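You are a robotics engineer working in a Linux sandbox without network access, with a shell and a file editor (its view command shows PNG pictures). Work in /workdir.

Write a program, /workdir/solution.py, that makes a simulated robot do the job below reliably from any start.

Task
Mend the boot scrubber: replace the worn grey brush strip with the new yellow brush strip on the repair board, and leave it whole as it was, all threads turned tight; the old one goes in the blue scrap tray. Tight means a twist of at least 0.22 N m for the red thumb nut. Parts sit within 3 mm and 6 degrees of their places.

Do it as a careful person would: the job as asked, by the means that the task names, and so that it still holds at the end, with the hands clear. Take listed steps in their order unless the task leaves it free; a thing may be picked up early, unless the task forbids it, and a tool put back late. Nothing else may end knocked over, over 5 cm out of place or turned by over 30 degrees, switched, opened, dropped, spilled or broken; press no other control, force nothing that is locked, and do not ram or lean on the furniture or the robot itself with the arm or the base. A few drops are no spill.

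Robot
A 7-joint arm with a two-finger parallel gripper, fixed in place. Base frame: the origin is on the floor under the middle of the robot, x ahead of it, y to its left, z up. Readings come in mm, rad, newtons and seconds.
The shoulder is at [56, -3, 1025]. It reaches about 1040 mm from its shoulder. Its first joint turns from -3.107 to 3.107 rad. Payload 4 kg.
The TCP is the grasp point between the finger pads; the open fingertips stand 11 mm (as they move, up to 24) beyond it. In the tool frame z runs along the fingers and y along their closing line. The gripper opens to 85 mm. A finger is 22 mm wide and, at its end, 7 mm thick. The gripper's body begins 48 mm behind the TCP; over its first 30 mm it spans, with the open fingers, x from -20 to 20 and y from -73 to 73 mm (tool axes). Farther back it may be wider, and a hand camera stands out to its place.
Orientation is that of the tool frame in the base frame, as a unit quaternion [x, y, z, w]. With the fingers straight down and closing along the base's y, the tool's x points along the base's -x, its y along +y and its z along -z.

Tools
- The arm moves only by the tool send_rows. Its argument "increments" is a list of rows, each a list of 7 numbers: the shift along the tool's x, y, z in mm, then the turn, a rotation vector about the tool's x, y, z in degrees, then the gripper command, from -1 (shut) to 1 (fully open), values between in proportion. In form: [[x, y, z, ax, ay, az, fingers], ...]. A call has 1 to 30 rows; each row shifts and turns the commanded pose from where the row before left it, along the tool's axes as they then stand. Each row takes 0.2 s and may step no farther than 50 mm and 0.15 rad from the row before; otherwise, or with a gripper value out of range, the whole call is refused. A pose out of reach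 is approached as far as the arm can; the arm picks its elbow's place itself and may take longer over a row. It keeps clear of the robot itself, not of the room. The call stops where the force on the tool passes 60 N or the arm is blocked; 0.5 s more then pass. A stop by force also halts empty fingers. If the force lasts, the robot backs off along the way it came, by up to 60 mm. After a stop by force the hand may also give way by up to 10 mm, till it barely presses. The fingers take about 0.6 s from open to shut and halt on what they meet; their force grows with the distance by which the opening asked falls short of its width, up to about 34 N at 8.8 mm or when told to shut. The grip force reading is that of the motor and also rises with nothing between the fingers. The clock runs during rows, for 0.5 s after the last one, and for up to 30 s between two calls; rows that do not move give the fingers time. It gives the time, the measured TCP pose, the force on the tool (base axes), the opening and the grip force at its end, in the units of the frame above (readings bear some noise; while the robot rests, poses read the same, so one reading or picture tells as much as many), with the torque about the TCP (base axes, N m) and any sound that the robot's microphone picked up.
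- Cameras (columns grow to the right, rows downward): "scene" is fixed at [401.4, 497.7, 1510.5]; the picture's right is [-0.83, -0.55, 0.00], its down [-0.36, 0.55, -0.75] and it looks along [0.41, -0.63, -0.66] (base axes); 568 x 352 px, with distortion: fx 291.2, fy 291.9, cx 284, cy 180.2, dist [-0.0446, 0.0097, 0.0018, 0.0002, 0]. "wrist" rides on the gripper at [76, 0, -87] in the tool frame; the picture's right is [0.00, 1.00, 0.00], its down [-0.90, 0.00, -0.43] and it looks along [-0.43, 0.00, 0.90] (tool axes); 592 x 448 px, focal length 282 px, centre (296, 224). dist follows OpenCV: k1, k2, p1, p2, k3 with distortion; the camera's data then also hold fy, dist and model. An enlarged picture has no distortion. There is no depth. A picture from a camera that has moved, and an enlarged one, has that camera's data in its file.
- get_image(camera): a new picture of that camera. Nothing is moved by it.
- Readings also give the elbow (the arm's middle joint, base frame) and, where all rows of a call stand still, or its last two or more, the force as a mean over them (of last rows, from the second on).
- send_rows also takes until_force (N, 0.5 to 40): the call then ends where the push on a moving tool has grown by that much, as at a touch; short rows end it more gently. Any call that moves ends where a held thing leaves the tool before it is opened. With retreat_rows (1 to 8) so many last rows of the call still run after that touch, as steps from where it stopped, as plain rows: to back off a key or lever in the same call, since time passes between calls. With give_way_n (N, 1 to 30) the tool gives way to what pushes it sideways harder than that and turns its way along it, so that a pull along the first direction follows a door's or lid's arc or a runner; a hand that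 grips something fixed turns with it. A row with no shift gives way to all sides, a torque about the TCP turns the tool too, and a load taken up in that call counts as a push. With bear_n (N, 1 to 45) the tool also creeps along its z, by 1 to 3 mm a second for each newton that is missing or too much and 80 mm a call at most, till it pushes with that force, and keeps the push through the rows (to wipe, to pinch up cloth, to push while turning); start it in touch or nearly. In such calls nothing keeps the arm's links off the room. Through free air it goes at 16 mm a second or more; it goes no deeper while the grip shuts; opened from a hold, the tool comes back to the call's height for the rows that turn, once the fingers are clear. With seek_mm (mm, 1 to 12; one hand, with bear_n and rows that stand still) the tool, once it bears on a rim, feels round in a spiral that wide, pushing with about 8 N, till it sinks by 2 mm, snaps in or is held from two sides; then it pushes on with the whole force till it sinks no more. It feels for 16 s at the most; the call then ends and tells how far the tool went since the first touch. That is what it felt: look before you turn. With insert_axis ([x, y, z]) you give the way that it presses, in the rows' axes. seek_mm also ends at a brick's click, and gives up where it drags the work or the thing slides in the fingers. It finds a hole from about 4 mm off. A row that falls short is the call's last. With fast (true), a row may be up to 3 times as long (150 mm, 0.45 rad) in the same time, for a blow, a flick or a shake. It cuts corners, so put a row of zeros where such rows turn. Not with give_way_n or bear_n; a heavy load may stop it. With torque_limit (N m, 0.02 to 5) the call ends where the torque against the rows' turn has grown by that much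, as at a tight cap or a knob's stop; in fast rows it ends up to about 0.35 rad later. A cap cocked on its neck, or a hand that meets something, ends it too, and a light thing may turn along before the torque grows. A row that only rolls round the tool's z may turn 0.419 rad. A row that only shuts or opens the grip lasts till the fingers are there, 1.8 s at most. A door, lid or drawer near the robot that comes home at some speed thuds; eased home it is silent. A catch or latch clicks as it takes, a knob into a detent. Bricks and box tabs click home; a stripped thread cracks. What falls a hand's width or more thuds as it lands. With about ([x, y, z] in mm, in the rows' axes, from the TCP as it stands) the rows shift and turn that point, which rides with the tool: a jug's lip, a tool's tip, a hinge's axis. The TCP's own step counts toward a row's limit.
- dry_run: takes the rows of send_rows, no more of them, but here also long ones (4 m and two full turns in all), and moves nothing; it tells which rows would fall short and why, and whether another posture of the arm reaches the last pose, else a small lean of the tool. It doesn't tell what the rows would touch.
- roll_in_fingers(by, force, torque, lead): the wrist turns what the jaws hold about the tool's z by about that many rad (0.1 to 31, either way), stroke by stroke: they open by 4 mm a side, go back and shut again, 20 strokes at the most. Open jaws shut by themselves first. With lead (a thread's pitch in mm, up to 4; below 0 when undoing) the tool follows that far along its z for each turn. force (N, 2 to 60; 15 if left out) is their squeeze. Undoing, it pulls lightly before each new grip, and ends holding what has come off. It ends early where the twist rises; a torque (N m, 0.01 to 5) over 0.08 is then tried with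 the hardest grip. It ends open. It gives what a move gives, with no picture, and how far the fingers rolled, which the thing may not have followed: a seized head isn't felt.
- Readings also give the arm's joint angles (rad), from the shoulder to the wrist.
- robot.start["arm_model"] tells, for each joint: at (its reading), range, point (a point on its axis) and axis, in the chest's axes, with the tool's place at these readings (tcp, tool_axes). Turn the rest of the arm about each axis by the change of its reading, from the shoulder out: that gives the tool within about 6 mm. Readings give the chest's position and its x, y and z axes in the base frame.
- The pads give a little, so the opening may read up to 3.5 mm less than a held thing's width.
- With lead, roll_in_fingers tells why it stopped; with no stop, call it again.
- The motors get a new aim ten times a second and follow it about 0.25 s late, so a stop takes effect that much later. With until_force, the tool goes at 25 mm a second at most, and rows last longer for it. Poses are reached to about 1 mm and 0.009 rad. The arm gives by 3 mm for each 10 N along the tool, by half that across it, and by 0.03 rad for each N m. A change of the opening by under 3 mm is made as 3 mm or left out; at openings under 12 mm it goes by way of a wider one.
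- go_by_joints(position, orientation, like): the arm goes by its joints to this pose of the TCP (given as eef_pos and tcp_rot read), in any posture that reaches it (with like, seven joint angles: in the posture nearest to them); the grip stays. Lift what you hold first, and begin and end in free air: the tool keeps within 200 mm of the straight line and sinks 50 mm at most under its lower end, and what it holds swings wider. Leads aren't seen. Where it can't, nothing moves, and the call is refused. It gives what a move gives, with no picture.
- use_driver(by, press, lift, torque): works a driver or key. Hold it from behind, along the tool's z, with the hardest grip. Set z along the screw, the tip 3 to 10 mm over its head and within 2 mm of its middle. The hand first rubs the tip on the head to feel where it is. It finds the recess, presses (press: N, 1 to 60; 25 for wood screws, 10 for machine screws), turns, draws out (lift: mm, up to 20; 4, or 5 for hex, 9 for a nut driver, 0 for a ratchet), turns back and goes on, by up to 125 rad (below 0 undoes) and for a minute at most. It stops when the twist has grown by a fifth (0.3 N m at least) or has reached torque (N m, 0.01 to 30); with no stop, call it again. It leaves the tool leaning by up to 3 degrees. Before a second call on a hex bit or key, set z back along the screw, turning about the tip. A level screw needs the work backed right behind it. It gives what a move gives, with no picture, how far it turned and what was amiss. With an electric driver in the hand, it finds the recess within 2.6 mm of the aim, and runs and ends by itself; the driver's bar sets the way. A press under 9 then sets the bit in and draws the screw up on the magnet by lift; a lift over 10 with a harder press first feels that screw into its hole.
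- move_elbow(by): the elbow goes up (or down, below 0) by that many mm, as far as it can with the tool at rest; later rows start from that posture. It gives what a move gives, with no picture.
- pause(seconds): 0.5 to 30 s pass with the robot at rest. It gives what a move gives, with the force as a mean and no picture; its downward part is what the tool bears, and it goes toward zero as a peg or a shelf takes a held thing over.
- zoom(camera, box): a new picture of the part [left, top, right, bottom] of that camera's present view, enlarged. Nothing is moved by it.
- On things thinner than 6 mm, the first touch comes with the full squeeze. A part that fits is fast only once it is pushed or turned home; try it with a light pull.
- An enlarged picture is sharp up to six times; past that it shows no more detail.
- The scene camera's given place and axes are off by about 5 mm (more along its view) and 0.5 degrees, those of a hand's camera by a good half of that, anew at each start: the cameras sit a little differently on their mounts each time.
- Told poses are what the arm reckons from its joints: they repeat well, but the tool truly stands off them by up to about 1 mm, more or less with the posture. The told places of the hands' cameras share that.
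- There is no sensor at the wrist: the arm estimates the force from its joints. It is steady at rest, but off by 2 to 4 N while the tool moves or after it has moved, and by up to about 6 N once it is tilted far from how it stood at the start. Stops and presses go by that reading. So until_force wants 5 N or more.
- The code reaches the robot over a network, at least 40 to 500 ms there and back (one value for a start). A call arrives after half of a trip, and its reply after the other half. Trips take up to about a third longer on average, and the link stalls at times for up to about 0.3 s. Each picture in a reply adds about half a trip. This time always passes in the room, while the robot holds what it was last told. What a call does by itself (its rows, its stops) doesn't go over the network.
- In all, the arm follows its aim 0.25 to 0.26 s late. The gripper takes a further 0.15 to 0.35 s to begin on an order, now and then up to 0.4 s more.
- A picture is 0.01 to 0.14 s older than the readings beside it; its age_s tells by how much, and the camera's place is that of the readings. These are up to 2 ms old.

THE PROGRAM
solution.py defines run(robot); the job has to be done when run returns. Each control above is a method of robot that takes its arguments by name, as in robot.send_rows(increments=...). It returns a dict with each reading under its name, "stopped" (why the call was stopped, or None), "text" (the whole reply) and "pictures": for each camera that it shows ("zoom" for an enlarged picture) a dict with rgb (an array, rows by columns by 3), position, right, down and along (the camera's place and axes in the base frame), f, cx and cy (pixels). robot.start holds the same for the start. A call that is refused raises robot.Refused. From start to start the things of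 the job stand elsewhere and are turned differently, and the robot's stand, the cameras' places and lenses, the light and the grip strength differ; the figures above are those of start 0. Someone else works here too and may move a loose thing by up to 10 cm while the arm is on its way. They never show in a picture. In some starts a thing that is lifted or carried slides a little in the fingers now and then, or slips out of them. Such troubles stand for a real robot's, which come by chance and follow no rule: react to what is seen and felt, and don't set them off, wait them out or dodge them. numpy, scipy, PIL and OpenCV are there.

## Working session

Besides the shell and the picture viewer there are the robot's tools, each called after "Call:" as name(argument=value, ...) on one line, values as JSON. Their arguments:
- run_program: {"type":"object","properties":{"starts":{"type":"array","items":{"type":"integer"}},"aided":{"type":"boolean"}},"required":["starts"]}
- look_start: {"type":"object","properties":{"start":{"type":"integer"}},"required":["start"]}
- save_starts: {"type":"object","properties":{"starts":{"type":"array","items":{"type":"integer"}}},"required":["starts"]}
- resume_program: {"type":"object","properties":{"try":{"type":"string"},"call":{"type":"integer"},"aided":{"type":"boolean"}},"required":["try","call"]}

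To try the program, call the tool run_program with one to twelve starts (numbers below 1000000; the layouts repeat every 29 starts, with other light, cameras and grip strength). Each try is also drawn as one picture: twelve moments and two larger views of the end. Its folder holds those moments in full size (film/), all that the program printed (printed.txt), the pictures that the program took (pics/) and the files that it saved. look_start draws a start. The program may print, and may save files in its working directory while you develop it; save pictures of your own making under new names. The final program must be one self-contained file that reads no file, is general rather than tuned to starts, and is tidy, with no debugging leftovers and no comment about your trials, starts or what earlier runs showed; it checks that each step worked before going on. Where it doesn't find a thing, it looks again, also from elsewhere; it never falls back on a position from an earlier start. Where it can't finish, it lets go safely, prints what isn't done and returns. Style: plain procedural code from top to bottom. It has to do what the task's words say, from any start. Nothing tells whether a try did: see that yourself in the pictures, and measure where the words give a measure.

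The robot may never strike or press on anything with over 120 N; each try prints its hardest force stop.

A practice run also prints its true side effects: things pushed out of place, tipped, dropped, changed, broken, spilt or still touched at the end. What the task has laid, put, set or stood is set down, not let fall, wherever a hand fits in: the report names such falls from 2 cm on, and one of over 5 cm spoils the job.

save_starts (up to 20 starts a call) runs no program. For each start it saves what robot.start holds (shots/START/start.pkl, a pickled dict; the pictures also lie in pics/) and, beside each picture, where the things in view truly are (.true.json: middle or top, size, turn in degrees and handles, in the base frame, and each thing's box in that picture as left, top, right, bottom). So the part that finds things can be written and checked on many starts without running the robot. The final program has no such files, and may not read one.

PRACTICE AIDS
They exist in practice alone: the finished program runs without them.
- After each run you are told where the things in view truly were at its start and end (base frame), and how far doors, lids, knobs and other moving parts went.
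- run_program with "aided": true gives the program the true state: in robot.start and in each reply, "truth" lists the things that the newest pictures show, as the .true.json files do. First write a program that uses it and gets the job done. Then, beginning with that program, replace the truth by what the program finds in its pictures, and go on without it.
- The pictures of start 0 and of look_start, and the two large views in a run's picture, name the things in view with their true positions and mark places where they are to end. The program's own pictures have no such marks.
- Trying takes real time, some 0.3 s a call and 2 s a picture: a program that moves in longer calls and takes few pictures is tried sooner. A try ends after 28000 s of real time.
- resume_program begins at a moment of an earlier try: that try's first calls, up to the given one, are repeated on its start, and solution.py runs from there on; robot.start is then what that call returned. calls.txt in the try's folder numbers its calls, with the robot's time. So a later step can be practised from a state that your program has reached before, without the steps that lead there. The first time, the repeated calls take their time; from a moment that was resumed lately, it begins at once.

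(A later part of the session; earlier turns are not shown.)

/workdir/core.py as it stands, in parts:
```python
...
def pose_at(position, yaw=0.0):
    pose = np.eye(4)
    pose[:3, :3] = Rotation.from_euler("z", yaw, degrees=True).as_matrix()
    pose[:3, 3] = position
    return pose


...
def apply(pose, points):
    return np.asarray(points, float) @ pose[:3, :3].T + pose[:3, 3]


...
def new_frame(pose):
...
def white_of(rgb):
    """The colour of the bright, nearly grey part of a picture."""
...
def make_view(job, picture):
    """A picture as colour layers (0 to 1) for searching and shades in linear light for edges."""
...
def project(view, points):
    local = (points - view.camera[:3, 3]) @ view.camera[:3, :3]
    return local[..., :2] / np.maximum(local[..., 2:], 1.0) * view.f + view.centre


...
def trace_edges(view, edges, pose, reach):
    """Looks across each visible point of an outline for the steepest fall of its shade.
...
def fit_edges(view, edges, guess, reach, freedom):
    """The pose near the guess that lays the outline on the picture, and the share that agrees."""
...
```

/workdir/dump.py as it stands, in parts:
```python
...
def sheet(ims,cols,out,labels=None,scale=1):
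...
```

```bash
cd /workdir && sed -n 800,1200p core.py
```

```text
def pick_up(job, part):
    reach_for(job, part)
    if part.kind == "nut" and on_seat(job, part):
        unscrew(job, part)
    else:
        grip(job, part)
        take_hold(job, part)
    rise(job)
    measure_hold(job)


def tool_for(job, target):
    """The tool pose that holds the part at the target, with the least roll of the wrist."""
    turns = {"nut": range(0, 360, 15), "strip": (0, 180), "brush": (0,)}[job.held.kind]
    tools = [target @ pose_at(0, turn) @ np.linalg.inv(job.in_hand) for turn in turns]
    room = 8 if job.held.kind == "nut" else -np.inf
    return max(tools, key=lambda tool: max(min(hand_room(job, job.held, tool, job.held.opening), room), -99)
               - 0.03 * abs(heading(job, tool)))


def set_down(job, target):
    """Lowers the held part onto the target and lets go; tells whether it met the ground there."""
    tool = tool_for(job, target)
    travel(job, tool)
    measure_hold(job)
    tool = tool_for(job, target)
    travel(job, tool)
    if lower(job, raised(tool, -8), force=6.0) > 16:
        rise(job)
        return False
    release(job)
    return True


def park(job):
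    """Sets the held part down on bare board, well clear of everything else."""
    part = job.held
    yaw = yaw_of(job.frame.pose @ part.seat)
    xs, ys = (np.linspace(min(box[axis][0] for box in part.boxes), max(box[axis][1] for box in part.boxes), count)
              for axis, count in ((0, 11), (1, 3)))
    room = np.minimum(job.bare_room, room_for(job.spots, others(job, part))).astype(np.float32)
    reach = np.linalg.norm(job.spots[..., :2] - job.shoulder[:2], axis=-1)
    wish = apply(job.frame.pose, (-165, part.seat[1, 3] / 2, 0) if part.kind == "nut" else (-45, 0, 0))
    margin = np.full(room.shape, 38.0)
    for x, y, _ in apply(pose_at(0, yaw), list(product(xs, ys, [0]))) / 4.0:
        margin = np.minimum(margin, cv2.warpAffine(room, np.float32([[1, 0, -y], [0, 1, -x]]), room.shape[::-1]))
    score = np.where((margin > 8) & (reach > 330) & (reach < 790),
                     margin - 0.06 * np.linalg.norm(job.spots - wish, axis=-1), -np.inf)
    for _ in range(3):
        place = job.spots[np.unravel_index(np.argmax(score), score.shape)]
        if np.isfinite(score.max()) and set_down(job, pose_at(place + part.height * UP, yaw)):
            return
        score[np.linalg.norm(job.spots - place, axis=-1) < 60] = -np.inf
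    raise RuntimeError(f"there is no free place for the {part.name}")


def handle(job, part, put):
    """Picks the part up and puts it, starting over after a slip, a miss or a failed check."""
    for _ in range(6):
        try:
            pick_up(job, part)
            if put(job, part):
                return
            if job.held:
                park(job)
        except LookupError as mishap:
            print(f"Trying again: {mishap}.")
            set_fingers(job, part.opening)
    raise RuntimeError(f"the {part.name} couldn't be put in its place")


# ---------------------------------------------------------------- the thumb nuts

def regrip(job, nut, wrist):
    """Opens, rolls the wrist to this heading, centres on the nut and grips it again."""
    set_fingers(job, nut.opening)
    roll(job, heading(job, tool_pose(job)) - wrist)
    pose = measure(job, nut, level(nut.pose))
    if pose is None or apart(pose, nut.pose) > 5:
        raise LookupError(f"the {nut.name} isn't on its stud")
    nut.pose = pose
    settle(job, hand_over(pose_at(pose[:3, 3] + nut.rise * UP, yaw_of(tool_pose(job)))), 0.7)
    grip(job, nut)


def height_over_seat(job, part):
    return part.pose[2, 3] - seat_of(job, part)[2, 3]


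def unscrew(job, nut):
    """Turns the nut until a light pull lifts it off its stud."""
    for _ in range(20):
        regrip(job, nut, -HALF_STROKE)
        take_hold(job, nut)
        roll(job, -2 * HALF_STROKE, THREAD_PITCH)
        if height_over_seat(job, nut) > THREAD_LENGTH - 0.5:
            before = job.reply["eef_pos"][2]
            stopped = send(job, [[0, 0, -1.25, 0, 0, 0]] * 4, until_force=7)
            if job.reply["eef_pos"][2] > before + 2.5:
                return
            if not stopped:
                send(job, [[0, 0, 5, 0, 0, 0]])
        job.held = None
    raise RuntimeError(f"the {nut.name} won't come off")


def measure_stud(job, nut):
    """The middle of the stud's tip, from its outline against the side brush; None if not seen."""
    tip = raised(seat_of(job, nut), STUD_TOP - NUT_TOP - 1)
    view = look(job, tip[:3, 3], 15)
    towards = view.camera[:3, 3] - tip[:3, 3]
    yaw = np.degrees(np.arctan2(towards[1], towards[0]))
    stencil = [("wood", -2, (-2, 2), (-2, 2)), ("wood", 1, (-6, -3.5), (-3, 3))] + mirrored("wood", 0.5, (-2, 2), (4.5, 7))
    pose, score = search(view, stencil, tip[:3, 3], 6, [yaw], 0.25)
    pose, share = fit_edges(view, [hole_edge("r-b", 3.0, 24, span=150)], pose, 1.2, LYING * [1, 1, 1, 1, 1, 1e-4])
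    return pose[:3, 3] + UP if score > 0.5 and share > 0.7 else None


def start_nut(job, nut):
    """Sets the held nut onto its stud; tells whether it has sunk onto the tip."""
    for _ in range(2):
        seat = seat_of(job, nut)
        upright = pose_at(seat[:3, 3], yaw_of(job.frame.pose))
        travel(job, hand_over(upright @ pose_at((-25, 0, 0))))
        tip = measure_stud(job, nut)
        if tip is not None:
            break
        find_frame(job)
    else:
        return False
    for dx, dy in [(0, 0), (0, 0), (0.9, 0), (-0.9, 0), (0, 0.9), (0, -0.9), (1.8, 0), (-1.8, 0), (0, 1.8), (0, -1.8)]:
        if not measure_hold(job) or tilt_of(job.in_hand) > 4:
            return False
        foot = apply(job.in_hand, -nut.height * UP)
        target = pose_at(tip + [dx, dy, 0], HALF_STROKE - heading(job, pose_at(tip)))
        tool = hand_over(target) @ pose_at(-foot)
        go(job, raised(tool, 9))
        settle(job, raised(tool, 3), 0.3, length=40)
        if lower(job, raised(tool, -7), force=6.0) < 5:
            return True
        go(job, raised(tool, 9))
    return False


def screw_on(job, nut):
    """Puts the held nut on its stud and turns it tight."""
    if not start_nut(job, nut):
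        return False
    send(job, [[0, 0, 0.7, 0, 0, 0]])
    roll(job, 2 * HALF_STROKE, THREAD_PITCH)
    job.held = None
    for _ in range(20):
        regrip(job, nut, HALF_STROKE)
        if roll(job, 2 * HALF_STROKE, THREAD_PITCH, torque_limit=TWIST_LIMIT):
            # A tight nut is down on the side brush and stops a slow turn from a fresh grip as well.
            regrip(job, nut, 30)
            if roll(job, 60, step=3.0, torque_limit=TWIST_LIMIT) and height_over_seat(job, nut) < 1.5:
                set_fingers(job, nut.opening)
                rise(job)
                return True
    set_fingers(job, nut.opening)
    return False


# ---------------------------------------------------------------- the strips and side brushes

def put_aside(job, part):
    park(job)
    return True


def put_in_tray(job, strip):
    """Lays the held strip in the middle of the scrap tray and checks that it lies there."""
    tray = job.tray
    for _ in range(5):
        target = raised(tray.pose, 4 + strip.height - tray.height)
        tool = tool_for(job, target)
        travel(job, tool)
        measure_hold(job)
        lower(job, raised(tool_for(job, target), tray.height + 12))
        pose = measure(job, tray, tray.pose)
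        if pose is not None and apart(pose, tray.pose, tray.length) < 6:
            break
        find(job, tray)
    else:
        return False
    if lower(job, raised(tool_for(job, target), -8), force=6.0) > 16:
        return False
    strip.seat = None
    release(job)
    find(job, tray)
    pose = measure(job, strip, level(strip.pose))
    return pose is not None and np.all(np.abs(apply(np.linalg.inv(tray.pose), pose[:3, 3])) < (25, 22, 15))


def sight_frame(job, part):
    """Measures the frame from over the held part's seat, with the load out of the way."""
    for _ in range(3):
        aside = (0, 60, 0) if part.kind == "brush" else (0, 0, 0)
        travel(job, tool_for(job, seat_of(job, part) @ pose_at(aside)))
        measure_hold(job)
        if measure_frame(job):
            return
        find_frame(job)
    raise RuntimeError("the scrubber's frame can't be seen well enough")


def slide_home(job, part, gates, offset):
    """Lowers the held part into its seat, lining it up anew over each edge that it has to pass."""
    for gate in gates:
        for height in (gate + 9, gate + 2.5):
            tool = tool_for(job, moved(seat_of(job, part), offset))
            if lower(job, raised(tool, height), force=6.0) > 2.5:
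                return False
            if height > gate + 5:
                before = job.in_hand
                if not measure_hold(job) or (gate != gates[0] and tilt_of(np.linalg.inv(before) @ job.in_hand) > 1.5):
                    return False
        settle(job, raised(tool, height), 0.3)
    return lower(job, raised(tool, -4), force=8.0) < 6


def sits_right(job, part):
    """Looks whether the part lies flat and square in its seat."""
    seat = seat_of(job, part)
    pose = measure(job, part, turned_like(part, seat, part.pose))
    if pose is None:
        return False
    part.pose = pose
    return apart(pose, turned_like(part, seat, pose), part.length) < 2.6


def put_in_seat(job, part):
    """Fits the held strip between the frame's walls and lugs, or the side brush onto its stud."""
    foot = part.seat[2, 3] - part.height
    gates = [top - foot for top in ((STUD_TOP, WALL_TOP) if part.kind == "brush" else (WALL_TOP, LUG_TOP))]
    for dx, dy, turn in [(0, 0, 0), (0, 0, 0), (0.8, 0, 0), (-0.8, 0, 0), (0, 0.8, 0.4), (0, -0.8, -0.4),
                         (0, 0.8, -0.4), (0, -0.8, 0.4)]:
        sight_frame(job, part)
        travel(job, tool_for(job, seat_of(job, part)))
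        if slide_home(job, part, gates, (dx, dy, 0, 0, 0, turn)):
            release(job)
            return sits_right(job, part)
    return False


def check_whole(job):
    """Looks once more at everything that was put back."""
    for part in job.brushes:
        travel(job, level(part.pose) @ choose_grasp(job, part))
        if not sits_right(job, part):
            raise RuntimeError(f"the {part.name} doesn't sit right")


def let_go(job):
    """Sets down whatever is still held and takes the hand up, clear of the work."""
    if job.frame is None:
        return
    try:
        if job.held:
            park(job)
    except (RuntimeError, LookupError):
        if job.held:
            lower(job, raised(tool_pose(job), job.frame.pose[2, 3] - job.reply["eef_pos"][2]), force=6.0)
    job.held = None
    set_fingers(job, 50)
    travel(job, hand_over(job.frame.pose @ pose_at((-130, 0, 280)), lean=20))


def run(robot):
    job = SimpleNamespace(robot=robot, reply=robot.start, wrist=robot.start["pictures"]["wrist"], fingers=1.0,
                          mount=np.zeros(6), frame=None, held=None, kept_strips=[])
    job.camera_in_tool = np.linalg.inv(tool_pose(job)) @ camera_pose(job.wrist)
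    job.shoulder = np.array(robot.start["chest position"]) + [60, 0, 0]
    steps = [
        ("find the scrubber, the new strip and the tray", lambda: take_stock(job)),
        ("take off the thumb nuts", lambda: [handle(job, nut, put_aside) for nut in job.nuts]),
        ("take off the side brushes", lambda: [handle(job, brush, put_aside) for brush in job.brushes]),
        ("pick out the worn strip", lambda: pick_out_worn_strip(job)),
        ("lay the worn strip in the scrap tray", lambda: handle(job, job.worn, put_in_tray)),
        ("fit the new strip", lambda: handle(job, job.spare, put_in_seat)),
        ("put back the side brushes", lambda: [handle(job, brush, put_in_seat) for brush in job.brushes[::-1]]),
        ("screw on and tighten the thumb nuts", lambda: [handle(job, nut, screw_on) for nut in job.nuts]),
        ("check the scrubber", lambda: check_whole(job)),
    ]
    try:
        while steps:
            steps[0][1]()
            steps.pop(0)
        print("The scrubber is mended.")
    except (RuntimeError, robot.Refused) as trouble:
        print(f"Stopped: {trouble}. Not done: {'; '.join(name for name, _ in steps)}.")
    let_go(job)
```

Call:
run_program(starts=[0,3,7], aided=true)

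```text
start 0: the program ran to its end; ended at 551 s after 357 calls; force stops 0; side effects: none; picture: runs/017_start0/film.png
truly, at the start (base frame, mm): yellow brush strip middle [569.0, -190.0, 786.0], turned -90.0 degrees; yellow brush strip middle [625.0, -15.0, 778.0], turned 0.0 degrees; yellow brush strip middle [677.0, -190.0, 786.0], turned -90.0 degrees; yellow brush strip middle [731.0, -190.0, 786.0], turned -90.0 degrees; black side brush middle [650.0, -105.0, 821.0], turned -90.0 degrees; black side brush middle [650.0, -275.0, 821.0], turned 90.0 degrees; red thumb nut middle [650.0, -95.0, 865.0], turned -90.0 degrees; red thumb nut middle [650.0, -285.0, 865.0], turned -90.0 degrees; worn grey brush strip middle [623.0, -190.0, 785.0], turned -90.0 degrees; scrap tray top [625.0, 88.0, 763.0], turned -90.0 degrees
truly, at the end (base frame, mm): yellow brush strip middle [569.0, -190.0, 786.0], turned -90.0 degrees; yellow brush strip middle [624.0, -190.0, 786.0], turned -90.0 degrees; yellow brush strip middle [678.0, -190.0, 786.0], turned -90.0 degrees; yellow brush strip middle [731.0, -190.0, 786.0], turned -90.0 degrees; black side brush middle [596.0, -460.0, 795.0], turned -90.0 degrees; black side brush middle [607.0, -371.0, 795.0], turned 90.0 degrees; red thumb nut middle [491.0, -143.0, 767.0], turned 141.0 degrees; red thumb nut middle [490.0, -238.0, 767.0], turned 56.0 degrees; worn grey brush strip middle [626.0, 88.0, 781.0], turned 0.0 degrees; scrap tray top [625.0, 88.0, 763.0], turned -90.0 degrees; boot scrubber frame middle [650.0, -190.0, 813.0], turned -90.0 degrees; repair board middle [625.0, -190.0, 754.0], turned -90.0 degrees; blue scrap tray middle [625.0, 88.0, 774.0], turned -90.0 degrees
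Stopped: the scrubber's frame can't be seen well enough. Not done: put back the side brushes; screw on and tighten the thumb nuts; check the scrubber.
calls 357 time 550.6

start 3: the program ran to its end; ended at 500 s after 261 calls; force stops 0; side effects: none; picture: runs/017_start3/film.png
truly, at the start (base frame, mm): yellow brush strip middle [569.0, -40.0, 786.0], turned -90.0 degrees; yellow brush strip middle [604.0, 111.0, 778.0], turned -178.0 degrees; yellow brush strip middle [677.0, -40.0, 786.0], turned -90.0 degrees; yellow brush strip middle [731.0, -40.0, 786.0], turned -90.0 degrees; black side brush middle [650.0, 44.0, 821.0], turned -90.0 degrees; black side brush middle [650.0, -125.0, 821.0], turned 90.0 degrees; red thumb nut middle [650.0, 55.0, 865.0], turned -90.0 degrees; red thumb nut middle [650.0, -135.0, 865.0], turned -90.0 degrees; worn grey brush strip middle [623.0, -40.0, 785.0], turned -90.0 degrees; scrap tray top [625.0, 238.0, 763.0], turned -90.0 degrees; blue scrap tray middle [625.0, 238.0, 774.0], turned -90.0 degrees; yellow duster middle [548.0, 429.0, 767.0], its own corners [[456.0, 463.0, 751.0], [459.0, 380.0, 759.0], [640.0, 427.0, 751.0], [559.0, 534.0, 751.0]], 28% lying open
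truly, at the end (base frame, mm): yellow brush strip middle [569.0, -41.0, 786.0], turned -90.0 degrees; yellow brush strip middle [604.0, 111.0, 778.0], turned -178.0 degrees; yellow brush strip middle [677.0, -41.0, 786.0], turned -90.0 degrees; yellow brush strip middle [731.0, -40.0, 786.0], turned -90.0 degrees; black side brush middle [611.0, -310.0, 795.0], turned -90.0 degrees; black side brush middle [605.0, -222.0, 795.0], turned 90.0 degrees; red thumb nut middle [491.0, 8.0, 767.0], turned 25.0 degrees; red thumb nut middle [490.0, -89.0, 767.0], turned 168.0 degrees; worn grey brush strip middle [623.0, -41.0, 785.0], turned -90.0 degrees; scrap tray top [625.0, 238.0, 763.0], turned -90.0 degrees; boot scrubber frame middle [650.0, -41.0, 813.0], turned -90.0 degrees; repair board middle [625.0, -40.0, 754.0], turned -90.0 degrees; blue scrap tray middle [625.0, 238.0, 774.0], turned -90.0 degrees
Stopped: the worn strip can't be told from the others. Not done: pick out the worn strip; lay the worn strip in the scrap tray; fit the new strip; put back the side brushes; screw on and tighten the thumb nuts; check the scrubber.
calls 261 time 499.7

start 7: the program ran to its end; ended at 942 s after 554 calls; force stops 0; side effects: none; picture: runs/017_start7/film.png
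truly, at the start (base frame, mm): yellow brush strip middle [669.0, -90.0, 786.0], turned -90.0 degrees; yellow brush strip middle [637.0, 82.0, 778.0], turned -11.0 degrees; yellow brush strip middle [777.0, -90.0, 786.0], turned -90.0 degrees; yellow brush strip middle [831.0, -90.0, 786.0], turned -90.0 degrees; black side brush middle [750.0, -6.0, 821.0], turned -90.0 degrees; black side brush middle [750.0, -175.0, 821.0], turned 90.0 degrees; red thumb nut middle [750.0, 5.0, 865.0], turned -90.0 degrees; red thumb nut middle [750.0, -185.0, 865.0], turned -90.0 degrees; worn grey brush strip middle [723.0, -90.0, 785.0], turned -90.0 degrees; scrap tray top [725.0, 188.0, 763.0], turned -90.0 degrees
truly, at the end (base frame, mm): yellow brush strip middle [669.0, -90.0, 786.0], turned -90.0 degrees; yellow brush strip middle [722.0, -90.0, 786.0], turned -90.0 degrees; yellow brush strip middle [777.0, -90.0, 786.0], turned -90.0 degrees; yellow brush strip middle [831.0, -90.0, 786.0], turned -90.0 degrees; black side brush middle [751.0, -5.0, 821.0], turned -91.0 degrees; black side brush middle [749.0, -174.0, 821.0], turned 90.0 degrees; red thumb nut middle [750.0, 5.0, 865.0], turned -113.0 degrees; red thumb nut middle [750.0, -185.0, 865.0], turned -123.0 degrees; worn grey brush strip middle [727.0, 188.0, 781.0], turned 0.0 degrees; scrap tray top [725.0, 188.0, 763.0], turned -90.0 degrees; boot scrubber frame middle [750.0, -90.0, 813.0], turned -90.0 degrees; repair board middle [725.0, -90.0, 754.0], turned -90.0 degrees; blue scrap tray middle [725.0, 188.0, 774.0], turned -90.0 degrees
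The scrubber is mended.
calls 554 time 941.5
```

```bash
cd /workdir && cut -c1-220 runs/017_start3/trace.txt | sed -n 1,175p
```

```text
> take_stock 
  > survey 
    #1 t1 n1 [0.0, 0.0, 0.0, 0.0, 0.0, 0.0] <404.7 170.6 1090.4|-179.9 0.1 0.0> F [0.1, -0.1, 0.0] T [0.02, 0.01, 0.0] o 85.2 j7 2.50
    #2 t9 n1 [0, 0, 0, 0, 0, 0] <600.2 -79.6 1100.3|-0.1 -20.0 -0.1> F [-0.3, -0.2, -1.0] T [-0.17, -0.17, -0.33] o 85.2 j7 0.18
    #3 get_image 
    #4 zoom [0, 0, 592, 448]
    #5 t13 n1 [0, 0, 0, 0, 0, 0] <559.9 200.0 1099.9|-0.3 -20.1 0.3> F [1.6, 2.3, -2.7] T [-0.33, 0.0, -0.32] o 85.2 j7 -0.53
    #6 get_image 
    #7 zoom [0, 0, 592, 448]
    #8 t19 n1 [0, 0, 0, 0, 0, 0] <519.8 -339.7 1100.3|0.2 -20.1 -0.0> F [1.0, 0.9, -1.6] T [-0.1, 0.33, -0.38] o 85.2 j7 0.84
    #9 get_image 
    #10 zoom [0, 0, 592, 448]
    #11 t23 n1 [0, 0, 0, 0, 0, 0] <420.1 -79.2 1099.9|0.0 -19.9 0.0> F [0.9, -0.4, -1.0] T [-0.1, -0.02, -0.35] o 85.2 j7 0.36
    #12 get_image 
    #13 zoom [0, 0, 592, 448]
  > calibrate 
    #14 t27 n11 [162.7, 30.4, 236.3, -4.5, 2.1, 11.8] <652.6 -134.0 937.1|-12.9 -22.1 0.2> F [0.6, 1.3, -3.0] T [-0.42, -0.02, -0.33] o 85.2 j7 -0.01
    > measure right thumb nut <652.3 -133.2 866.8|0.2 0.0 0.0>
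      #15 zoom [245, 229, 346, 305]
      search -> (<650.8 -133.7 866.8|0.0 0.0 0.0>,0.93)
      fit_edges -> (<652.0 -134.0 874.8|-0.0 0.1 -0.4>,1.00)
    < measure <652.0 -134.0 874.8|-0.0 0.1 -0.4>
       truth [650.0, -135.0, 865.0] -90.0 0 [857.0, 874.0]
    #16 t31 n13 [-5.4, -2.3, 26.4, 13.0, -15.7, -80.1] <651.7 -133.4 909.5|67.6 0.2 -0.1> F [2.1, 0.3, -1.7] T [-0.26, 0.16, -0.09] o 85.2 j7 1.24
    > measure right thumb nut <652.0 -134.0 874.8|-0.0 0.0 0.0>
      #17 zoom [245, 218, 349, 297]
      search -> (<650.0 -133.0 874.8|0.0 0.0 0.0>,0.89)
      fit_edges -> (<649.7 -133.4 873.8|0.0 -0.0 -0.2>,1.00)
    < measure <649.7 -133.4 873.8|0.0 -0.0 -0.2>
       truth [650.0, -135.0, 865.0] -90.0 0 [857.0, 874.0]
    #18 t37 n23 [-1.4, 0.2, 0.0, 0.2, -0.1, 160.3] <649.2 -133.5 909.8|-93.1 0.3 -0.0> F [0.8, 0.7, -1.1] T [-0.08, 0.13, -0.28] o 85.2 j7 -1.26
    > measure right thumb nut <649.7 -133.4 873.8|0.0 0.0 0.0>
      #19 zoom [244, 216, 347, 294]
      search -> (<651.7 -135.9 873.8|0.0 0.0 0.0>,0.87)
      fit_edges -> (<651.6 -135.6 873.6|-0.0 -0.1 0.2>,1.00)
    < measure <651.6 -135.6 873.6|-0.0 -0.1 0.2>
       truth [650.0, -135.0, 865.0] -90.0 0 [857.0, 874.0]
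    #20 t40 n12 [-13.8, 15.1, -3.8, -0.2, 0.2, -80.2] <627.8 -130.8 913.4|-12.7 -0.0 -0.3> F [0.1, 0.6, -2.3] T [-0.22, 0.08, -0.24] o 85.2 j7 -0.02
    > measure right thumb nut <651.6 -135.6 873.6|-0.0 0.0 0.0>
      #21 zoom [240, 168, 349, 250]
      search -> (<651.6 -134.1 873.6|0.0 0.0 0.0>,0.91)
      fit_edges -> (<651.6 -133.8 873.9|0.0 -0.1 -0.1>,1.00)
    < measure <651.6 -133.8 873.9|0.0 -0.1 -0.1>
       truth [650.0, -135.0, 865.0] -90.0 0 [857.0, 874.0]
    #22 t43 n8 [10.5, -188.4, -16.8, 3.8, 21.7, -18.2] <650.2 57.4 936.7|5.5 -21.8 0.1> F [1.0, 0.0, -2.6] T [-0.21, -0.15, -0.1] o 85.2 j7 -0.09
    > measure left thumb nut <651.5 56.8 866.8|0.2 0.0 0.0>
      #23 zoom [248, 226, 348, 302]
      search -> (<650.5 56.3 866.8|0.0 0.0 0.0>,0.89)
      fit_edges -> (<651.6 56.6 874.4|-0.0 0.2 -0.4>,1.00)
    < measure <651.6 56.6 874.4|-0.0 0.2 -0.4>
       truth [650.0, 55.0, 865.0] -90.0 0 [857.0, 874.0]
    #24 t47 n13 [-4.4, -0.8, 26.7, 12.8, -15.5, -80.0] <652.0 56.2 909.6|85.5 0.1 -0.1> F [-0.5, 0.8, -3.5] T [-0.26, -0.34, -0.23] o 85.2 j7 1.18
    > measure left thumb nut <651.6 56.6 874.4|-0.0 0.0 0.0>
      #25 zoom [243, 216, 347, 295]
      search -> (<649.1 56.6 874.4|0.0 0.0 0.0>,0.87)
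      fit_edges -> (<649.2 56.2 874.0|0.0 -0.0 -0.2>,1.00)
    < measure <649.2 56.2 874.0|0.0 -0.0 -0.2>
       truth [650.0, 55.0, 865.0] -90.0 0 [857.0, 874.0]
    #26 t53 n23 [-2.0, -0.3, 0.1, 0.1, -0.0, 160.1] <649.4 56.1 909.7|-74.7 0.1 -0.1> F [-0.8, -0.8, -2.7] T [0.05, -0.17, -0.15] o 85.2 j7 -1.31
    > measure left thumb nut <649.2 56.2 874.0|0.0 0.0 0.0>
      #27 zoom [245, 217, 348, 295]
      search -> (<652.2 54.7 874.0|0.0 0.0 0.0>,0.88)
      fit_edges -> (<651.7 54.9 873.6|-0.0 -0.2 0.1>,1.00)
    < measure <651.7 54.9 873.6|-0.0 -0.2 0.1>
       truth [650.0, 55.0, 865.0] -90.0 0 [857.0, 874.0]
    #28 t57 n12 [-14.3, 15.4, -3.9, -0.0, 0.1, -80.0] <626.8 52.6 914.7|5.6 -0.2 -0.1> F [2.5, 0.9, 0.2] T [-0.07, 0.27, -0.39] o 85.2 j7 -0.07
    > measure left thumb nut <651.7 54.9 873.6|-0.0 0.0 0.0>
      #29 zoom [243, 166, 350, 247]
      search -> (<650.7 56.4 873.6|0.0 0.0 0.0>,0.89)
      fit_edges -> (<650.8 56.7 873.9|-0.0 0.0 -0.1>,1.00)
    < measure <650.8 56.7 873.9|-0.0 0.0 -0.1>
       truth [650.0, 55.0, 865.0] -90.0 0 [857.0, 874.0]
  < calibrate True
  mount [1.42, 1.28, -0.86, -0.03, -0.06, 0.12] <650.3 -39.8 759.9|0.0 0.0 0.0>
  > map_board 
    #30 t59 n2 [0.0, 0.0, -3.2, 0.0, 0.0, 0.0] <626.9 52.6 917.5|5.6 -0.2 -0.1> F [1.5, -1.0, -2.2] T [0.05, 0.1, -0.54] o 85.2 j7 -0.07
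    #31 t62 n13 [-83.3, 308.1, -124.0, -0.9, 19.7, 5.6] <539.8 -260.0 1029.4|-0.3 -19.8 0.2> F [-0.8, 1.1, 0.7] T [-0.29, -0.08, -0.29] o 85.2 j7 0.64
    #32 zoom [0, 0, 592, 448]
    #33 t65 n9 [0.2, -220.2, -0.1, -0.1, 0.2, -0.3] <540.8 -39.9 1029.8|0.1 -20.0 -0.1> F [2.3, -0.2, -1.6] T [-0.21, 0.35, -0.02] o 85.2 j7 0.07
    #34 zoom [0, 0, 592, 448]
    #35 t68 n9 [-0.2, -220.1, -0.5, 0.1, -0.0, 0.1] <540.2 180.4 1029.6|0.1 -19.9 -0.1> F [0.1, -2.2, -2.3] T [0.14, -0.33, -0.02] o 85.2 j7 -0.65
    #36 zoom [0, 0, 592, 448]
  > find scrap tray
    #37 t70 n4 [9.1, 10.2, 77.4, 0.1, 0.1, 0.1] <575.1 170.6 959.8|-0.0 -20.2 0.1> F [-0.6, 0.7, 0.2] T [-0.18, -0.23, -0.3] o 85.2 j7 -0.67
    #38 zoom [0, 0, 592, 448]
    > spot scrap tray [625.2, 170.21, 759.93] 200
      search -> (<625.2 236.2 789.9|0.0 0.0 0.0>,0.89)
      fit_edges -> (<624.0 238.1 789.9|0.0 0.0 0.0>,0.95)
    < spot <624.0 238.1 789.9|0.0 0.0 0.0>
       truth [625.0, 238.0, 774.0] -90.0 0 [759.0, 789.0]
  > find new strip
    #39 t72 n2 [0.1, 0.4, -0.1, -0.1, -0.2, -0.1] <575.5 169.8 960.3|0.1 -20.2 0.1> F [-1.2, 0.0, 0.8] T [-0.09, -0.22, -0.24] o 85.2 j7 -0.67
    #40 zoom [0, 0, 592, 448]
    > spot new strip [625.2, 170.21, 759.93] 200
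      search -> (<605.2 112.2 777.9|4.0 0.0 0.0>,0.96)
      fit_edges -> (<603.6 111.9 777.9|2.4 -0.0 0.0>,1.00)
    < spot <603.6 111.9 777.9|2.4 -0.0 0.0>
       truth [604.0, 111.0, 778.0] -178.0 0 [759.0, 798.0]
> handle right thumb nut put_aside
  > pick_up right thumb nut
    > reach_for right thumb nut
      #41 t75 n1 [0.0, 0.0, 0.0, 0.0, 0.0, 0.0] <575.5 169.9 960.3|0.1 -19.7 -0.1> F [-1.2, 0.0, -0.7] T [-0.12, -0.23, -0.13] o 45.9 j7 -0.66
      choose_grasp -> <0.0 0.0 9.0|0.0 0.0 180.0>
      #42 t78 n12 [64.9, 304.7, 55.6, 0.1, -19.7, 0.1] <649.6 -135.2 917.2|-0.2 -0.3 0.2> F [-1.0, 0.5, -4.9] T [-0.12, -0.27, -0.12] o 45.9 j7 0.09
      > measure right thumb nut <650.4 -134.8 875.2|0.0 0.0 0.0>
        #43 zoom [243, 208, 344, 284]
        search -> (<650.4 -134.8 875.2|0.0 0.0 0.0>,0.93)
        fit_edges -> (<650.5 -134.8 875.6|0.0 -0.2 -0.0>,1.00)
      < measure <650.5 -134.8 875.6|0.0 -0.2 -0.0>
         truth [650.0, -135.0, 865.0] -90.0 0 [857.0, 874.0]
      choose_grasp -> <0.0 0.0 9.0|0.0 0.0 180.0>
      #44 t80 n2 [0.9, -0.4, -0.7, -0.2, -0.3, -0.2] <650.9 -134.3 918.2|0.3 0.0 0.0> F [0.5, 0.6, -1.5] T [-0.14, -0.13, -0.19] o 45.9 j7 0.09
      > lower <650.5 -134.8 906.6|0.0 0.0 180.0>
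        #45 t82 n4 [-0.4, 0.5, 11.6, -0.0, -0.0, 0.3] <650.3 -134.9 906.3|-0.2 0.0 0.0> F [1.8, -0.5, -2.6] T [-0.1, 0.16, -0.07] o 45.9 j7 0.08
      < lower -0.25
      > measure right thumb nut <650.5 -134.8 875.6|0.0 0.0 0.0>
        #46 zoom [241, 217, 347, 298]
        search -> (<651.0 -134.8 875.6|0.0 0.0 0.0>,0.91)
        fit_edges -> (<650.7 -134.7 875.3|-0.0 -0.1 0.1>,1.00)
      < measure <650.7 -134.7 875.3|-0.0 -0.1 0.1>
         truth [650.0, -135.0, 865.0] -90.0 0 [857.0, 874.0]
      > settle <650.7 -134.7 906.3|-0.0 0.0 180.0> 0.50
      > lower <650.7 -134.7 884.3|-0.0 0.0 180.0>
        #47 t84 n6 [0.4, -0.2, 22.0, -0.0, 0.0, -0.2] <650.8 -135.0 883.9|-0.2 0.0 0.0> F [-0.5, -2.6, -0.9] T [0.24, -0.15, -0.19] o 45.9 j7 0.08
      < lower -0.40
      > measure right thumb nut <650.7 -134.7 875.3|-0.0 0.0 0.0>
        #48 zoom [231, 239, 354, 333]
        search -> (<651.2 -134.7 875.3|0.0 0.0 0.0>,0.85)
        fit_edges -> (<650.6 -134.7 875.0|-0.0 -0.0 0.1>,1.00)
      < measure <650.6 -134.7 875.0|-0.0 -0.0 0.1>
         truth [650.0, -135.0, 865.0] -90.0 0 [857.0, 874.0]
    > unscrew right thumb nut
      > regrip right thumb nut -120.00
        #49 t86 n1 [0.0, 0.0, 0.0, 0.0, 0.0, 0.0] <650.9 -135.0 884.2|-0.2 0.0 0.0> F [-0.5, -2.5, -0.8] T [0.22, -0.16, -0.19] o 45.9 j7 0.08
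        #50 t88 n6 [0.0, 0.0, 0.0, 0.0, 0.0, 132.6] <650.9 -134.6 884.1|-132.6 -0.1 0.3> F [0.5, 0.5, -1.1] T [-0.11, 0.04, -0.02] o 45.9 j7 -1.54
        > measure right thumb nut <650.6 -134.7 875.0|-0.0 0.0 0.0>
          #51 zoom [232, 238, 355, 331]
          search -> (<649.6 -134.7 875.0|0.0 0.0 0.0>,0.86)
          fit_edges -> (<650.0 -134.8 874.7|-0.0 -0.2 0.2>,1.00)
        < measure <650.0 -134.8 874.7|-0.0 -0.2 0.2>
           truth [650.0, -135.0, 865.0] -90.0 0 [857.0, 874.0]
        > settle <650.0 -134.8 883.7|-132.6 0.0 180.0> 0.70
          #52 t90 n2 [0.7, 0.5, 0.4, -0.3, -0.1, 0.0] <649.7 -135.5 884.3|-132.4 0.2 -0.3> F [0.8, -0.5, -1.2] T [0.06, 0.07, -0.1] o 45.9 j7 -1.53
          #53 t91 n2 [-0.7, 0.2, 0.6, 0.3, 0.2, 0.3] <650.4 -134.2 883.1|-132.9 -0.1 0.2> F [0.8, 0.2, -2.5] T [-0.14, 0.03, -0.19] o 45.9 j7 -1.54
          #54 t92 n2 [0.7, -0.1, -0.6, -0.2, -0.1, -0.3] <649.8 -135.5 884.3|-132.5 0.1 -0.3> F [0.1, 1.0, -2.6] T [-0.14, 0.11, -0.17] o 46.5 j7 -1.53
          #55 t94 n2 [-0.7, 0.3, 0.6, 0.3, 0.1, 0.2] <650.2 -133.9 883.2|-132.4 -0.1 0.2> F [-1.9, 1.6, 0.3] T [-0.45, -0.31, -0.35] o 45.9 j7 -1.53
          #56 t95 n2 [0.8, -0.5, -0.5, -0.2, -0.1, 0.3] <649.9 -135.5 884.3|-132.9 0.2 -0.3> F [0.4, 0.3, -0.6] T [-0.13, -0.07, -0.26] o 45.9 j7 -1.54
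        #57 t97 n1 [0.0, 0.0, 0.0, 0.0, 0.0, 0.0] <649.8 -135.3 884.4|-133.0 -0.0 -0.3> F [1.6, -0.2, 1.3] T [-0.05, 0.26, -0.3] o 33.3 j7 -1.54
      #58 t101 n11 [0.0, 0.0, -0.7, 0.0, 0.0, -240.0] <650.0 -133.5 885.6|107.7 -0.2 -0.3> F [-0.8, 4.3, 0.9] T [-0.16, -0.2, -0.23] o 33.3 j7 1.63
      > regrip right thumb nut -120.00
        #59 t103 n1 [0.0, 0.0, 0.0, 0.0, 0.0, 0.0] <650.0 -133.6 885.5|107.7 -0.4 -0.3> F [1.0, 2.0, -0.8] T [-0.46, 0.12, -0.32] o 45.9 j7 1.64
        #60 t107 n11 [0.0, 0.0, 0.0, 0.0, 0.0, 240.5] <650.6 -134.5 884.9|-133.7 -0.2 -0.2> F [1.7, 0.3, -0.6] T [-0.26, 0.13, -0.26] o 45.9 j7 -1.60
        > measure right thumb nut <650.3 -133.9 875.9|-119.3 0.0 0.0>
          #61 zoom [233, 239, 356, 332]
          search -> (<649.8 -134.9 875.9|0.0 0.0 0.0>,0.87)
          fit_edges -> (<650.1 -134.9 875.4|0.0 -0.2 -0.0>,1.00)
        < measure <650.1 -134.9 875.4|0.0 -0.2 -0.0>
           truth [650.0, -135.0, 866.0] 151.0 0 [858.0, 875.0]
        > settle <650.1 -134.9 884.4|-133.7 0.0 180.0> 0.70
        #62 t110 n1 [0.0, 0.0, 0.0, 0.0, 0.0, 0.0] <650.2 -134.9 885.1|-133.3 -0.1 -0.3> F [-0.2, 2.8, -0.4] T [-0.48, 0.02, -0.23] o 32.7 j7 -1.60
      #63 t114 n11 [0.0, 0.0, -0.7, 0.0, 0.0, -240.0] <650.2 -134.1 886.4|107.2 -0.1 -0.2> F [0.8, 2.1, -0.5] T [0.16, -0.35, -0.1] o 32.7 j7 1.61
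      > regrip right thumb nut -120.00
        #64 t116 n1 [0.0, 0.0, 0.0, 0.0, 0.0, 0.0] <649.6 -135.4 886.4|106.8 -0.1 0.2> F [0.4, -1.2, -1.9] T [0.18, 0.01, -0.12] o 45.9 j7 1.61
        #65 t120 n11 [0.0, 0.0, 0.0, 0.0, 0.0, 239.8] <649.9 -135.2 885.7|-133.2 -0.2 -0.2> F [-0.2, 0.6, -1.0] T [-0.2, 0.03, -0.01] o 45.9 j7 -1.63
        > measure right thumb nut <650.3 -134.0 876.7|-119.4 0.0 0.0>
          #66 zoom [233, 241, 356, 334]
          search -> (<649.3 -135.5 876.7|0.0 0.0 0.0>,0.86)
          fit_edges -> (<650.0 -135.0 875.9|-0.0 -0.2 0.1>,1.00)
        < measure <650.0 -135.0 875.9|-0.0 -0.2 0.1>
           truth [650.0, -135.0, 867.0] 32.0 0 [858.0, 875.0]
        > settle <650.0 -135.0 884.9|-133.2 0.0 -180.0> 0.70
          #67 t122 n2 [-0.3, 0.1, 0.8, 0.2, -0.2, -0.0] <650.2 -135.2 885.8|-133.1 -0.1 -0.2> F [1.0, 1.0, -2.7] T [-0.25, 0.17, -0.14] o 45.9 j7 -1.63
          #68 t123 n2 [-0.0, 0.3, 0.9, 0.2, -0.1, 0.2] <650.1 -135.3 884.9|-133.1 -0.1 -0.2> F [-0.4, -0.6, -3.5] T [-0.12, 0.01, -0.16] o 45.9 j7 -1.63
        #69 t125 n1 [0.0, 0.0, 0.0, 0.0, 0.0, 0.0] <650.0 -134.6 885.3|-133.1 -0.2 0.2> F [-0.3, -1.4, 0.4] T [0.12, 0.13, -0.36] o 32.7 j7 -1.63
      #70 t129 n11 [0.0, 0.0, -0.7, 0.0, 0.0, -240.0] <650.4 -134.4 886.5|106.9 0.1 -0.1> F [2.9, 1.1, -0.6] T [-0.22, 0.21, -0.26] o 32.7 j7 1.62
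```

```bash
cd /workdir && cut -c1-200 runs/017_start3/trace.txt | tail -75; cat dump.py
```

```text
        #231 t463 n28 [-33.6, 0.5, 127.3, 0.0, 0.3, 0.0] <610.7 -299.3 840.9|0.1 -15.1 0.2> F [-0.8, 0.7, -2.2] T [-0.23, 0.0, -0.15] o 30.0 j7 0.27 stopped in row 28: the force on the tool changed by
        #232 t464 n3 [-2.6, 0.2, 7.0, -0.2, -0.2, -0.0] <610.8 -299.3 841.1|0.1 -15.1 0.2> F [-1.4, 0.7, -1.6] T [-0.2, -0.16, -0.12] o 30.0 j7 0.28 stopped in row 3: the force on the tool changed by 
      < lower 7.62
      #233 t466 n1 [0.0, 0.0, 0.0, 0.0, 0.0, 0.0] <611.1 -299.4 841.3|0.1 -15.2 0.1> F [-1.1, 1.9, 0.4] T [-0.42, -0.07, -0.11] o 43.5 j7 0.28
      #234 t468 n5 [20.1, -0.1, -74.0, 0.0, 0.0, 0.0] <610.8 -299.6 917.2|0.1 -15.1 0.2> F [1.6, -0.9, -2.0] T [-0.1, 0.21, -0.05] o 43.5 j7 0.31
    < set_down True
> pick_out_worn_strip 
  #235 t471 n10 [3.0, -259.9, -43.3, -0.2, 4.9, 0.0] <600.5 -38.8 959.3|0.0 -20.0 -0.1> F [0.0, 0.0, -1.0] T [-0.32, -0.04, -0.2] o 43.5 j7 -0.22
  > measure_frame 
    #236 zoom [0, 0, 592, 448]
    fit_edges -> (<650.3 -40.4 759.9|0.1 0.0 0.0>,0.58)
  < measure_frame False
  > find_frame 
    #237 t472 n2 [0.1, 1.0, -0.6, 0.1, -0.0, -0.0] <600.9 -40.1 960.4|-0.1 -20.0 0.0> F [-0.8, 0.1, -2.2] T [-0.21, -0.19, -0.19] o 43.5 j7 -0.21
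    #238 zoom [0, 0, 592, 448]
    search -> (<650.3 -37.8 785.9|0.0 0.0 0.0>,0.81)
    > measure_frame 
      #239 zoom [0, 0, 592, 448]
      fit_edges -> (<650.3 -40.0 759.9|0.2 0.0 -0.0>,0.86)
    < measure_frame True
  #240 t475 n4 [4.5, -0.1, -72.4, 0.1, -0.0, -0.3] <579.7 -39.6 1030.1|0.4 -20.1 -0.1> F [-0.7, -0.8, 0.6] T [-0.05, -0.09, -0.18] o 43.5 j7 -0.14
  > measure_frame 
    #241 zoom [0, 0, 592, 448]
    fit_edges -> (<650.3 -40.0 759.9|0.1 0.0 -0.0>,0.54)
  < measure_frame False
  > find_frame 
    #242 t477 n4 [-4.7, 0.6, 73.0, -0.0, -0.1, 0.2] <600.4 -40.6 959.0|0.3 -20.0 0.1> F [0.7, 1.1, -2.0] T [-0.18, -0.2, -0.14] o 43.5 j7 -0.21
    #243 zoom [0, 0, 592, 448]
    search -> (<650.3 -38.0 785.9|0.2 0.0 0.0>,0.80)
    > measure_frame 
      #244 zoom [0, 0, 592, 448]
      fit_edges -> (<650.3 -40.3 759.9|0.1 0.0 -0.0>,0.63)
    < measure_frame True
  #245 t481 n6 [5.7, -110.8, -73.4, -0.1, -0.0, 0.2] <580.1 69.9 1030.5|-0.1 -19.9 0.0> F [1.2, 0.2, -2.0] T [-0.23, 0.01, -0.3] o 43.5 j7 -0.44
  > measure_frame 
    #246 zoom [0, 0, 592, 448]
    fit_edges -> (<650.3 -39.1 759.9|0.1 0.0 0.0>,0.57)
  < measure_frame False
  > find_frame 
    #247 t484 n6 [-5.0, 110.4, 73.2, 0.1, 0.1, -0.2] <600.5 -40.4 959.5|0.2 -19.8 -0.0> F [2.0, -0.7, -1.3] T [-0.32, 0.27, -0.15] o 43.5 j7 -0.21
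    #248 zoom [0, 0, 592, 448]
    search -> (<650.3 -38.3 785.9|0.1 0.0 0.0>,0.81)
    > measure_frame 
      #249 zoom [0, 0, 592, 448]
      fit_edges -> (<650.3 -40.2 759.9|0.1 0.0 -0.0>,0.78)
    < measure_frame True
  #250 t487 n6 [4.8, 109.4, -73.1, -0.0, 0.2, 0.2] <580.4 -149.7 1031.0|0.3 -19.9 -0.2> F [-0.6, -0.9, -1.8] T [-0.04, -0.12, -0.12] o 43.5 j7 0.13
  > measure_frame 
    #251 zoom [0, 0, 592, 448]
    fit_edges -> (<650.3 -40.8 759.9|0.0 0.0 -0.0>,0.57)
  < measure_frame False
  > find_frame 
    #252 t489 n6 [-5.2, -109.5, 73.5, 0.1, 0.1, 0.2] <600.8 -40.0 959.7|-0.2 -20.3 0.3> F [0.4, -0.8, -0.4] T [-0.2, 0.05, -0.1] o 43.5 j7 -0.21
    #253 zoom [0, 0, 592, 448]
    search -> (<650.3 -40.2 785.9|0.1 0.0 0.0>,0.79)
    > measure_frame 
      #254 zoom [0, 0, 592, 448]
      fit_edges -> (<650.3 -40.4 759.9|0.1 0.0 -0.0>,0.62)
    < measure_frame True
  #255 t493 n6 [-88.9, -0.0, -107.5, -0.2, -0.3, -0.3] <480.2 -40.2 1030.5|-0.1 -20.1 -0.1> F [-0.7, -1.7, -1.6] T [0.21, -0.14, -0.07] o 43.5 j7 0.05
  > measure_frame 
    #256 zoom [0, 0, 592, 448]
    fit_edges -> (<650.3 -40.3 759.9|0.1 0.0 -0.0>,0.56)
  < measure_frame False
  > find_frame 
    #257 t495 n6 [88.5, 0.2, 107.5, 0.2, -0.1, -0.2] <600.6 -39.8 958.8|0.4 -19.7 0.2> F [1.3, 0.1, 0.2] T [-0.15, 0.24, -0.09] o 43.5 j7 -0.22
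    #258 zoom [0, 0, 592, 448]
    search -> (<650.3 -38.4 785.9|0.1 0.0 0.0>,0.80)
    > measure_frame 
      #259 zoom [0, 0, 592, 448]
      fit_edges -> (<650.3 -40.2 759.9|0.2 0.0 -0.0>,0.86)
    < measure_frame True
> let_go 
  #260 t498 n1 [0.0, 0.0, 0.0, 0.0, 0.0, 0.0] <600.4 -40.0 959.1|0.5 -19.8 0.0> F [1.1, -0.1, 0.0] T [-0.1, 0.21, -0.1] o 49.5 j7 -0.22
  #261 t500 n5 [-47.9, 0.0, -103.3, -0.1, 0.2, 0.3] <520.5 -39.7 1039.7|-0.1 -20.0 0.0> F [-1.2, -0.7, -0.8] T [0.18, -0.25, -0.12] o 49.5 j7 -0.05
import pickle,sys,cv2,numpy as np
def load(s,run='016'): return pickle.load(open(f'/workdir/runs/{run}_start{s}/log.pkl','rb'))
def sheet(ims,cols,out,labels=None,scale=1):
    ims=[np.ascontiguousarray(i if i.ndim==3 else np.dstack([i]*3)).astype(np.uint8) for i in ims]
    if scale!=1: ims=[cv2.resize(i,None,fx=scale,fy=scale,interpolation=cv2.INTER_AREA if scale<1 else cv2.INTER_CUBIC) for i in ims]
    h=max(i.shape[0] for i in ims); w=max(i.shape[1] for i in ims)
    rows=(len(ims)+cols-1)//cols
    S=np.zeros((rows*h,cols*w,3),np.uint8)
    for k,i in enumerate(ims):
        i=i.copy()
        if labels: cv2.putText(i,str(labels[k]),(4,14),0,0.5,(255,0,255),1,cv2.LINE_AA)
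        S[k//cols*h:k//cols*h+i.shape[0],k%cols*w:k%cols*w+i.shape[1]]=i
    cv2.imwrite(out,S[...,::-1])
if __name__=='__main__':
    L=load(sys.argv[1]); tags=sys.argv[3:]
    E=[e for e in L if e['tag'] in tags]
    sheet([e['pic']['rgb'] for e in E],int(sys.argv[2]),'tmp/s.png',[e['tag'] for e in E])
```

```bash
cd /workdir && grep -n "^> " runs/017_start7/trace.txt; grep -n "^> " runs/017_start0/trace.txt
```

```text
1:> take_stock 
89:> handle right thumb nut put_aside
263:> handle left thumb nut put_aside
442:> handle right side brush put_aside
495:> handle left side brush put_aside
605:> pick_out_worn_strip 
632:> handle worn strip put_in_tray
731:> handle new strip put_in_seat
833:> handle left side brush put_in_seat
924:> handle right side brush put_in_seat
1020:> handle right thumb nut screw_on
1224:> handle left thumb nut screw_on
1427:> check_whole 
1446:> let_go 
1:> take_stock 
103:> handle right thumb nut put_aside
292:> handle left thumb nut put_aside
470:> handle right side brush put_aside
523:> handle left side brush put_aside
577:> pick_out_worn_strip 
584:> handle worn strip put_in_tray
656:> handle new strip put_in_seat
755:> handle left side brush put_in_seat
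935:> let_go 
```

```bash
cd /workdir && cat > off.py <<'EOF'
"""offline helpers for logs of the dev wrapper"""
import pickle,re,cv2,numpy as np
from types import SimpleNamespace
import core as C
from dump import sheet
def load(run):
    L=pickle.load(open(f'/workdir/runs/{run}/log.pkl','rb'))
    for e in L:
        e['pic']['rgb']=cv2.imdecode(e['pic']['rgb'],1)
    txt=open(f'/workdir/runs/{run}/trace.txt').read()
    m=re.findall(r'mount (\[.*?\]) <(\S+) (\S+) (\S+)\|(\S+)',txt)
    R=SimpleNamespace(L={e['n']:e for e in L},txt=txt,name=run)
    if m:
        m=m[-1]; R.mount=np.array(eval(m[0])); R.frame=C.pose_at([float(x) for x in m[1:4]],float(m[4]))
    else: R.mount=np.zeros(6)
    g=[int(x) for x in re.findall(r'#(\d+) get_image',txt)]
    R.white=C.white_of(R.L[g[-1] if g else min(R.L)]['pic']['rgb'])
    return R
def job(R,n):
    e=R.L[n]; return SimpleNamespace(white=R.white,mount=R.mount,reply=e['reply'],held=None)
def view(R,n):
    v=C.make_view(job(R,n),R.L[n]['pic']); v.rgb=R.L[n]['pic']['rgb']; return v
def overlay(v,edges,pose,reach=0.8,s=2):
    im=cv2.resize(v.rgb,None,fx=s,fy=s,interpolation=cv2.INTER_CUBIC)
    seen=cv2.resize(v.layers['seen'],None,fx=s,fy=s); im=(im*(0.6+0.4*seen[...,None])).astype(np.uint8)
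    t=C.trace_edges(v,edges,pose,reach); px=C.project(v,C.apply(pose,t[:,:3])); miss=np.sum((px-t[:,3:5])*t[:,5:7],1)
    for r,p,m in zip(t,px,miss):
        col=(0,255,0) if r[7] and abs(m)<0.7 else (255,0,0) if r[7] else (255,0,255)
        cv2.circle(im,tuple(int(round(x)) for x in (p+0.5)*s-0.5),1,col,-1)
    return im,t,miss
def show(R,ns,cols=2,out='tmp/s.png',scale=1):
    sheet([R.L[n]['pic']['rgb'] for n in ns],cols,out,ns,scale)
EOF
python3 -c "
from off import *
R=load('017_start3')
for n in (3,4,236,43): print(R.L[n]['pic']['rgb'].shape,{k:v for k,v in R.L[n]['pic'].items() if k!='rgb'})
f=C.new_frame(R.frame)
ims=[]
for n in (236,239):
    v=view(R,n); p,sh=C.fit_edges(v,f.edges,R.frame,3.0,C.LYING); im,t,m=overlay(v,f.edges,p); print(sh,p[:3,3]); ims.append(im)
    print(np.round(m,1))
sheet(ims[:1],1,'tmp/s.png')
show(R,[4,7,10,13],out='tmp/s2.png')
"

```

```text
(448, 592, 3) {'position': array([ 642.1,  -79.7, 1208.1]), 'right': array([-0.0021, -1.    ,  0.0028]), 'down': array([-0.9954,  0.0023,  0.096 ]), 'along': array([-0.096 , -0.0026, -0.9954]), 'f': 282.1, 'cx': 296.0, 'cy': 224.0, 'age_s': 0.024}
(448, 592, 3) {'position': array([ 642.1,  -79.7, 1208.1]), 'right': array([-0.0019, -1.    ,  0.0028]), 'down': array([-0.9954,  0.0021,  0.096 ]), 'along': array([-0.096 , -0.0026, -0.9954]), 'f': 282.1, 'cx': 296.0, 'cy': 224.0, 'age_s': 0.045}
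(448, 592, 3) {'position': array([ 642.3,  -39.3, 1067.6]), 'right': array([-0.002 , -1.    ,  0.0022]), 'down': array([-0.9955,  0.0022,  0.0943]), 'along': array([-0.0943, -0.002 , -0.9955]), 'f': 282.1, 'cx': 296.0, 'cy': 224.0, 'age_s': 0.051}
(448, 592, 3) {'position': array([ 725.1, -135.5, 1005.6]), 'right': array([-0.0041, -1.    , -0.0013]), 'down': array([-0.9064,  0.0031,  0.4225]), 'along': array([-0.4225,  0.0029, -0.9064]), 'f': 1653.7, 'cx': 310.7, 'cy': 95.0, 'age_s': 0.04}
0.59 [650.28432419 -40.37372588 759.89994859]
[ 0.8  0.7  0.9  0.6  0.7  0.5  0.7  0.8  0.7 -0.8 -2.7  0.4  0.5  0.8
  0.6  0.9  0.6  0.9  0.5  0.4  0.3  0.5  0.5  0.6  0.  -0.7 -0.8 -1.
 -1.  -0.8 -0.8 -0.8 -0.9 -0.8 -1.   2.4 -0.8 -0.5 -0.7 -0.8 -1.  -0.7
 -0.8 -0.9 -0.9 -0.7 -0.8 -0.7 -0.7 -0.6  0.   0.1  0.1 -0.  -0.1 -0.
 -0.   0.1  0.1 -0.4 -5.   0.2  0.2  0.2  0.1  0.1  0.1  0.1  0.1  0.2
 -0.1 -0.3  0.2  0.2 -0.1 -0.1 -0.2 -0.1 -0.3 -0.   0.1 -0.1 -0.  -0.2
 -0.4  2.8 -0.2 -0.2 -0.3 -0.3  0.1  0.1 -0.2 -0.3 -0.2 -0.5 -0.1 -0.3
 -0.5 -0.4]
0.87 [650.2848754  -40.03483601 759.89993558]
[ 0.6  0.4  0.4  0.4  0.6  0.4  0.3  0.4  0.4 -2.9 -2.  -0.   0.1  0.2
  0.3  0.4  0.   0.2  0.1  0.1 -0.2  0.2 -0.1  0.2  0.1 -0.7 -0.6 -0.7
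 -0.6 -0.5 -0.5 -0.5 -0.4 -0.5 -1.2  2.6 -0.3 -0.5 -0.4 -0.2 -0.4 -0.5
 -0.3 -0.3 -0.3 -0.3 -0.4 -0.4 -0.4 -0.4  0.2  0.   0.1  0.1  0.1  0.2
  0.1 -0.   0.1  0.1 -4.   0.3  0.1  0.3  0.2  0.2  0.3  0.2  0.3  0.1
 -0.1  0.3  0.3  0.3 -0.2 -0.1 -0.1 -0.  -0.  -0.2 -0.2 -0.2  0.  -0.1
  0.1  2.8 -0.3 -0.1 -0.1 -0.  -0.3 -0.7 -0.3 -0.6 -0.3 -0.4 -0.5 -0.4
 -0.6 -0.1]
```

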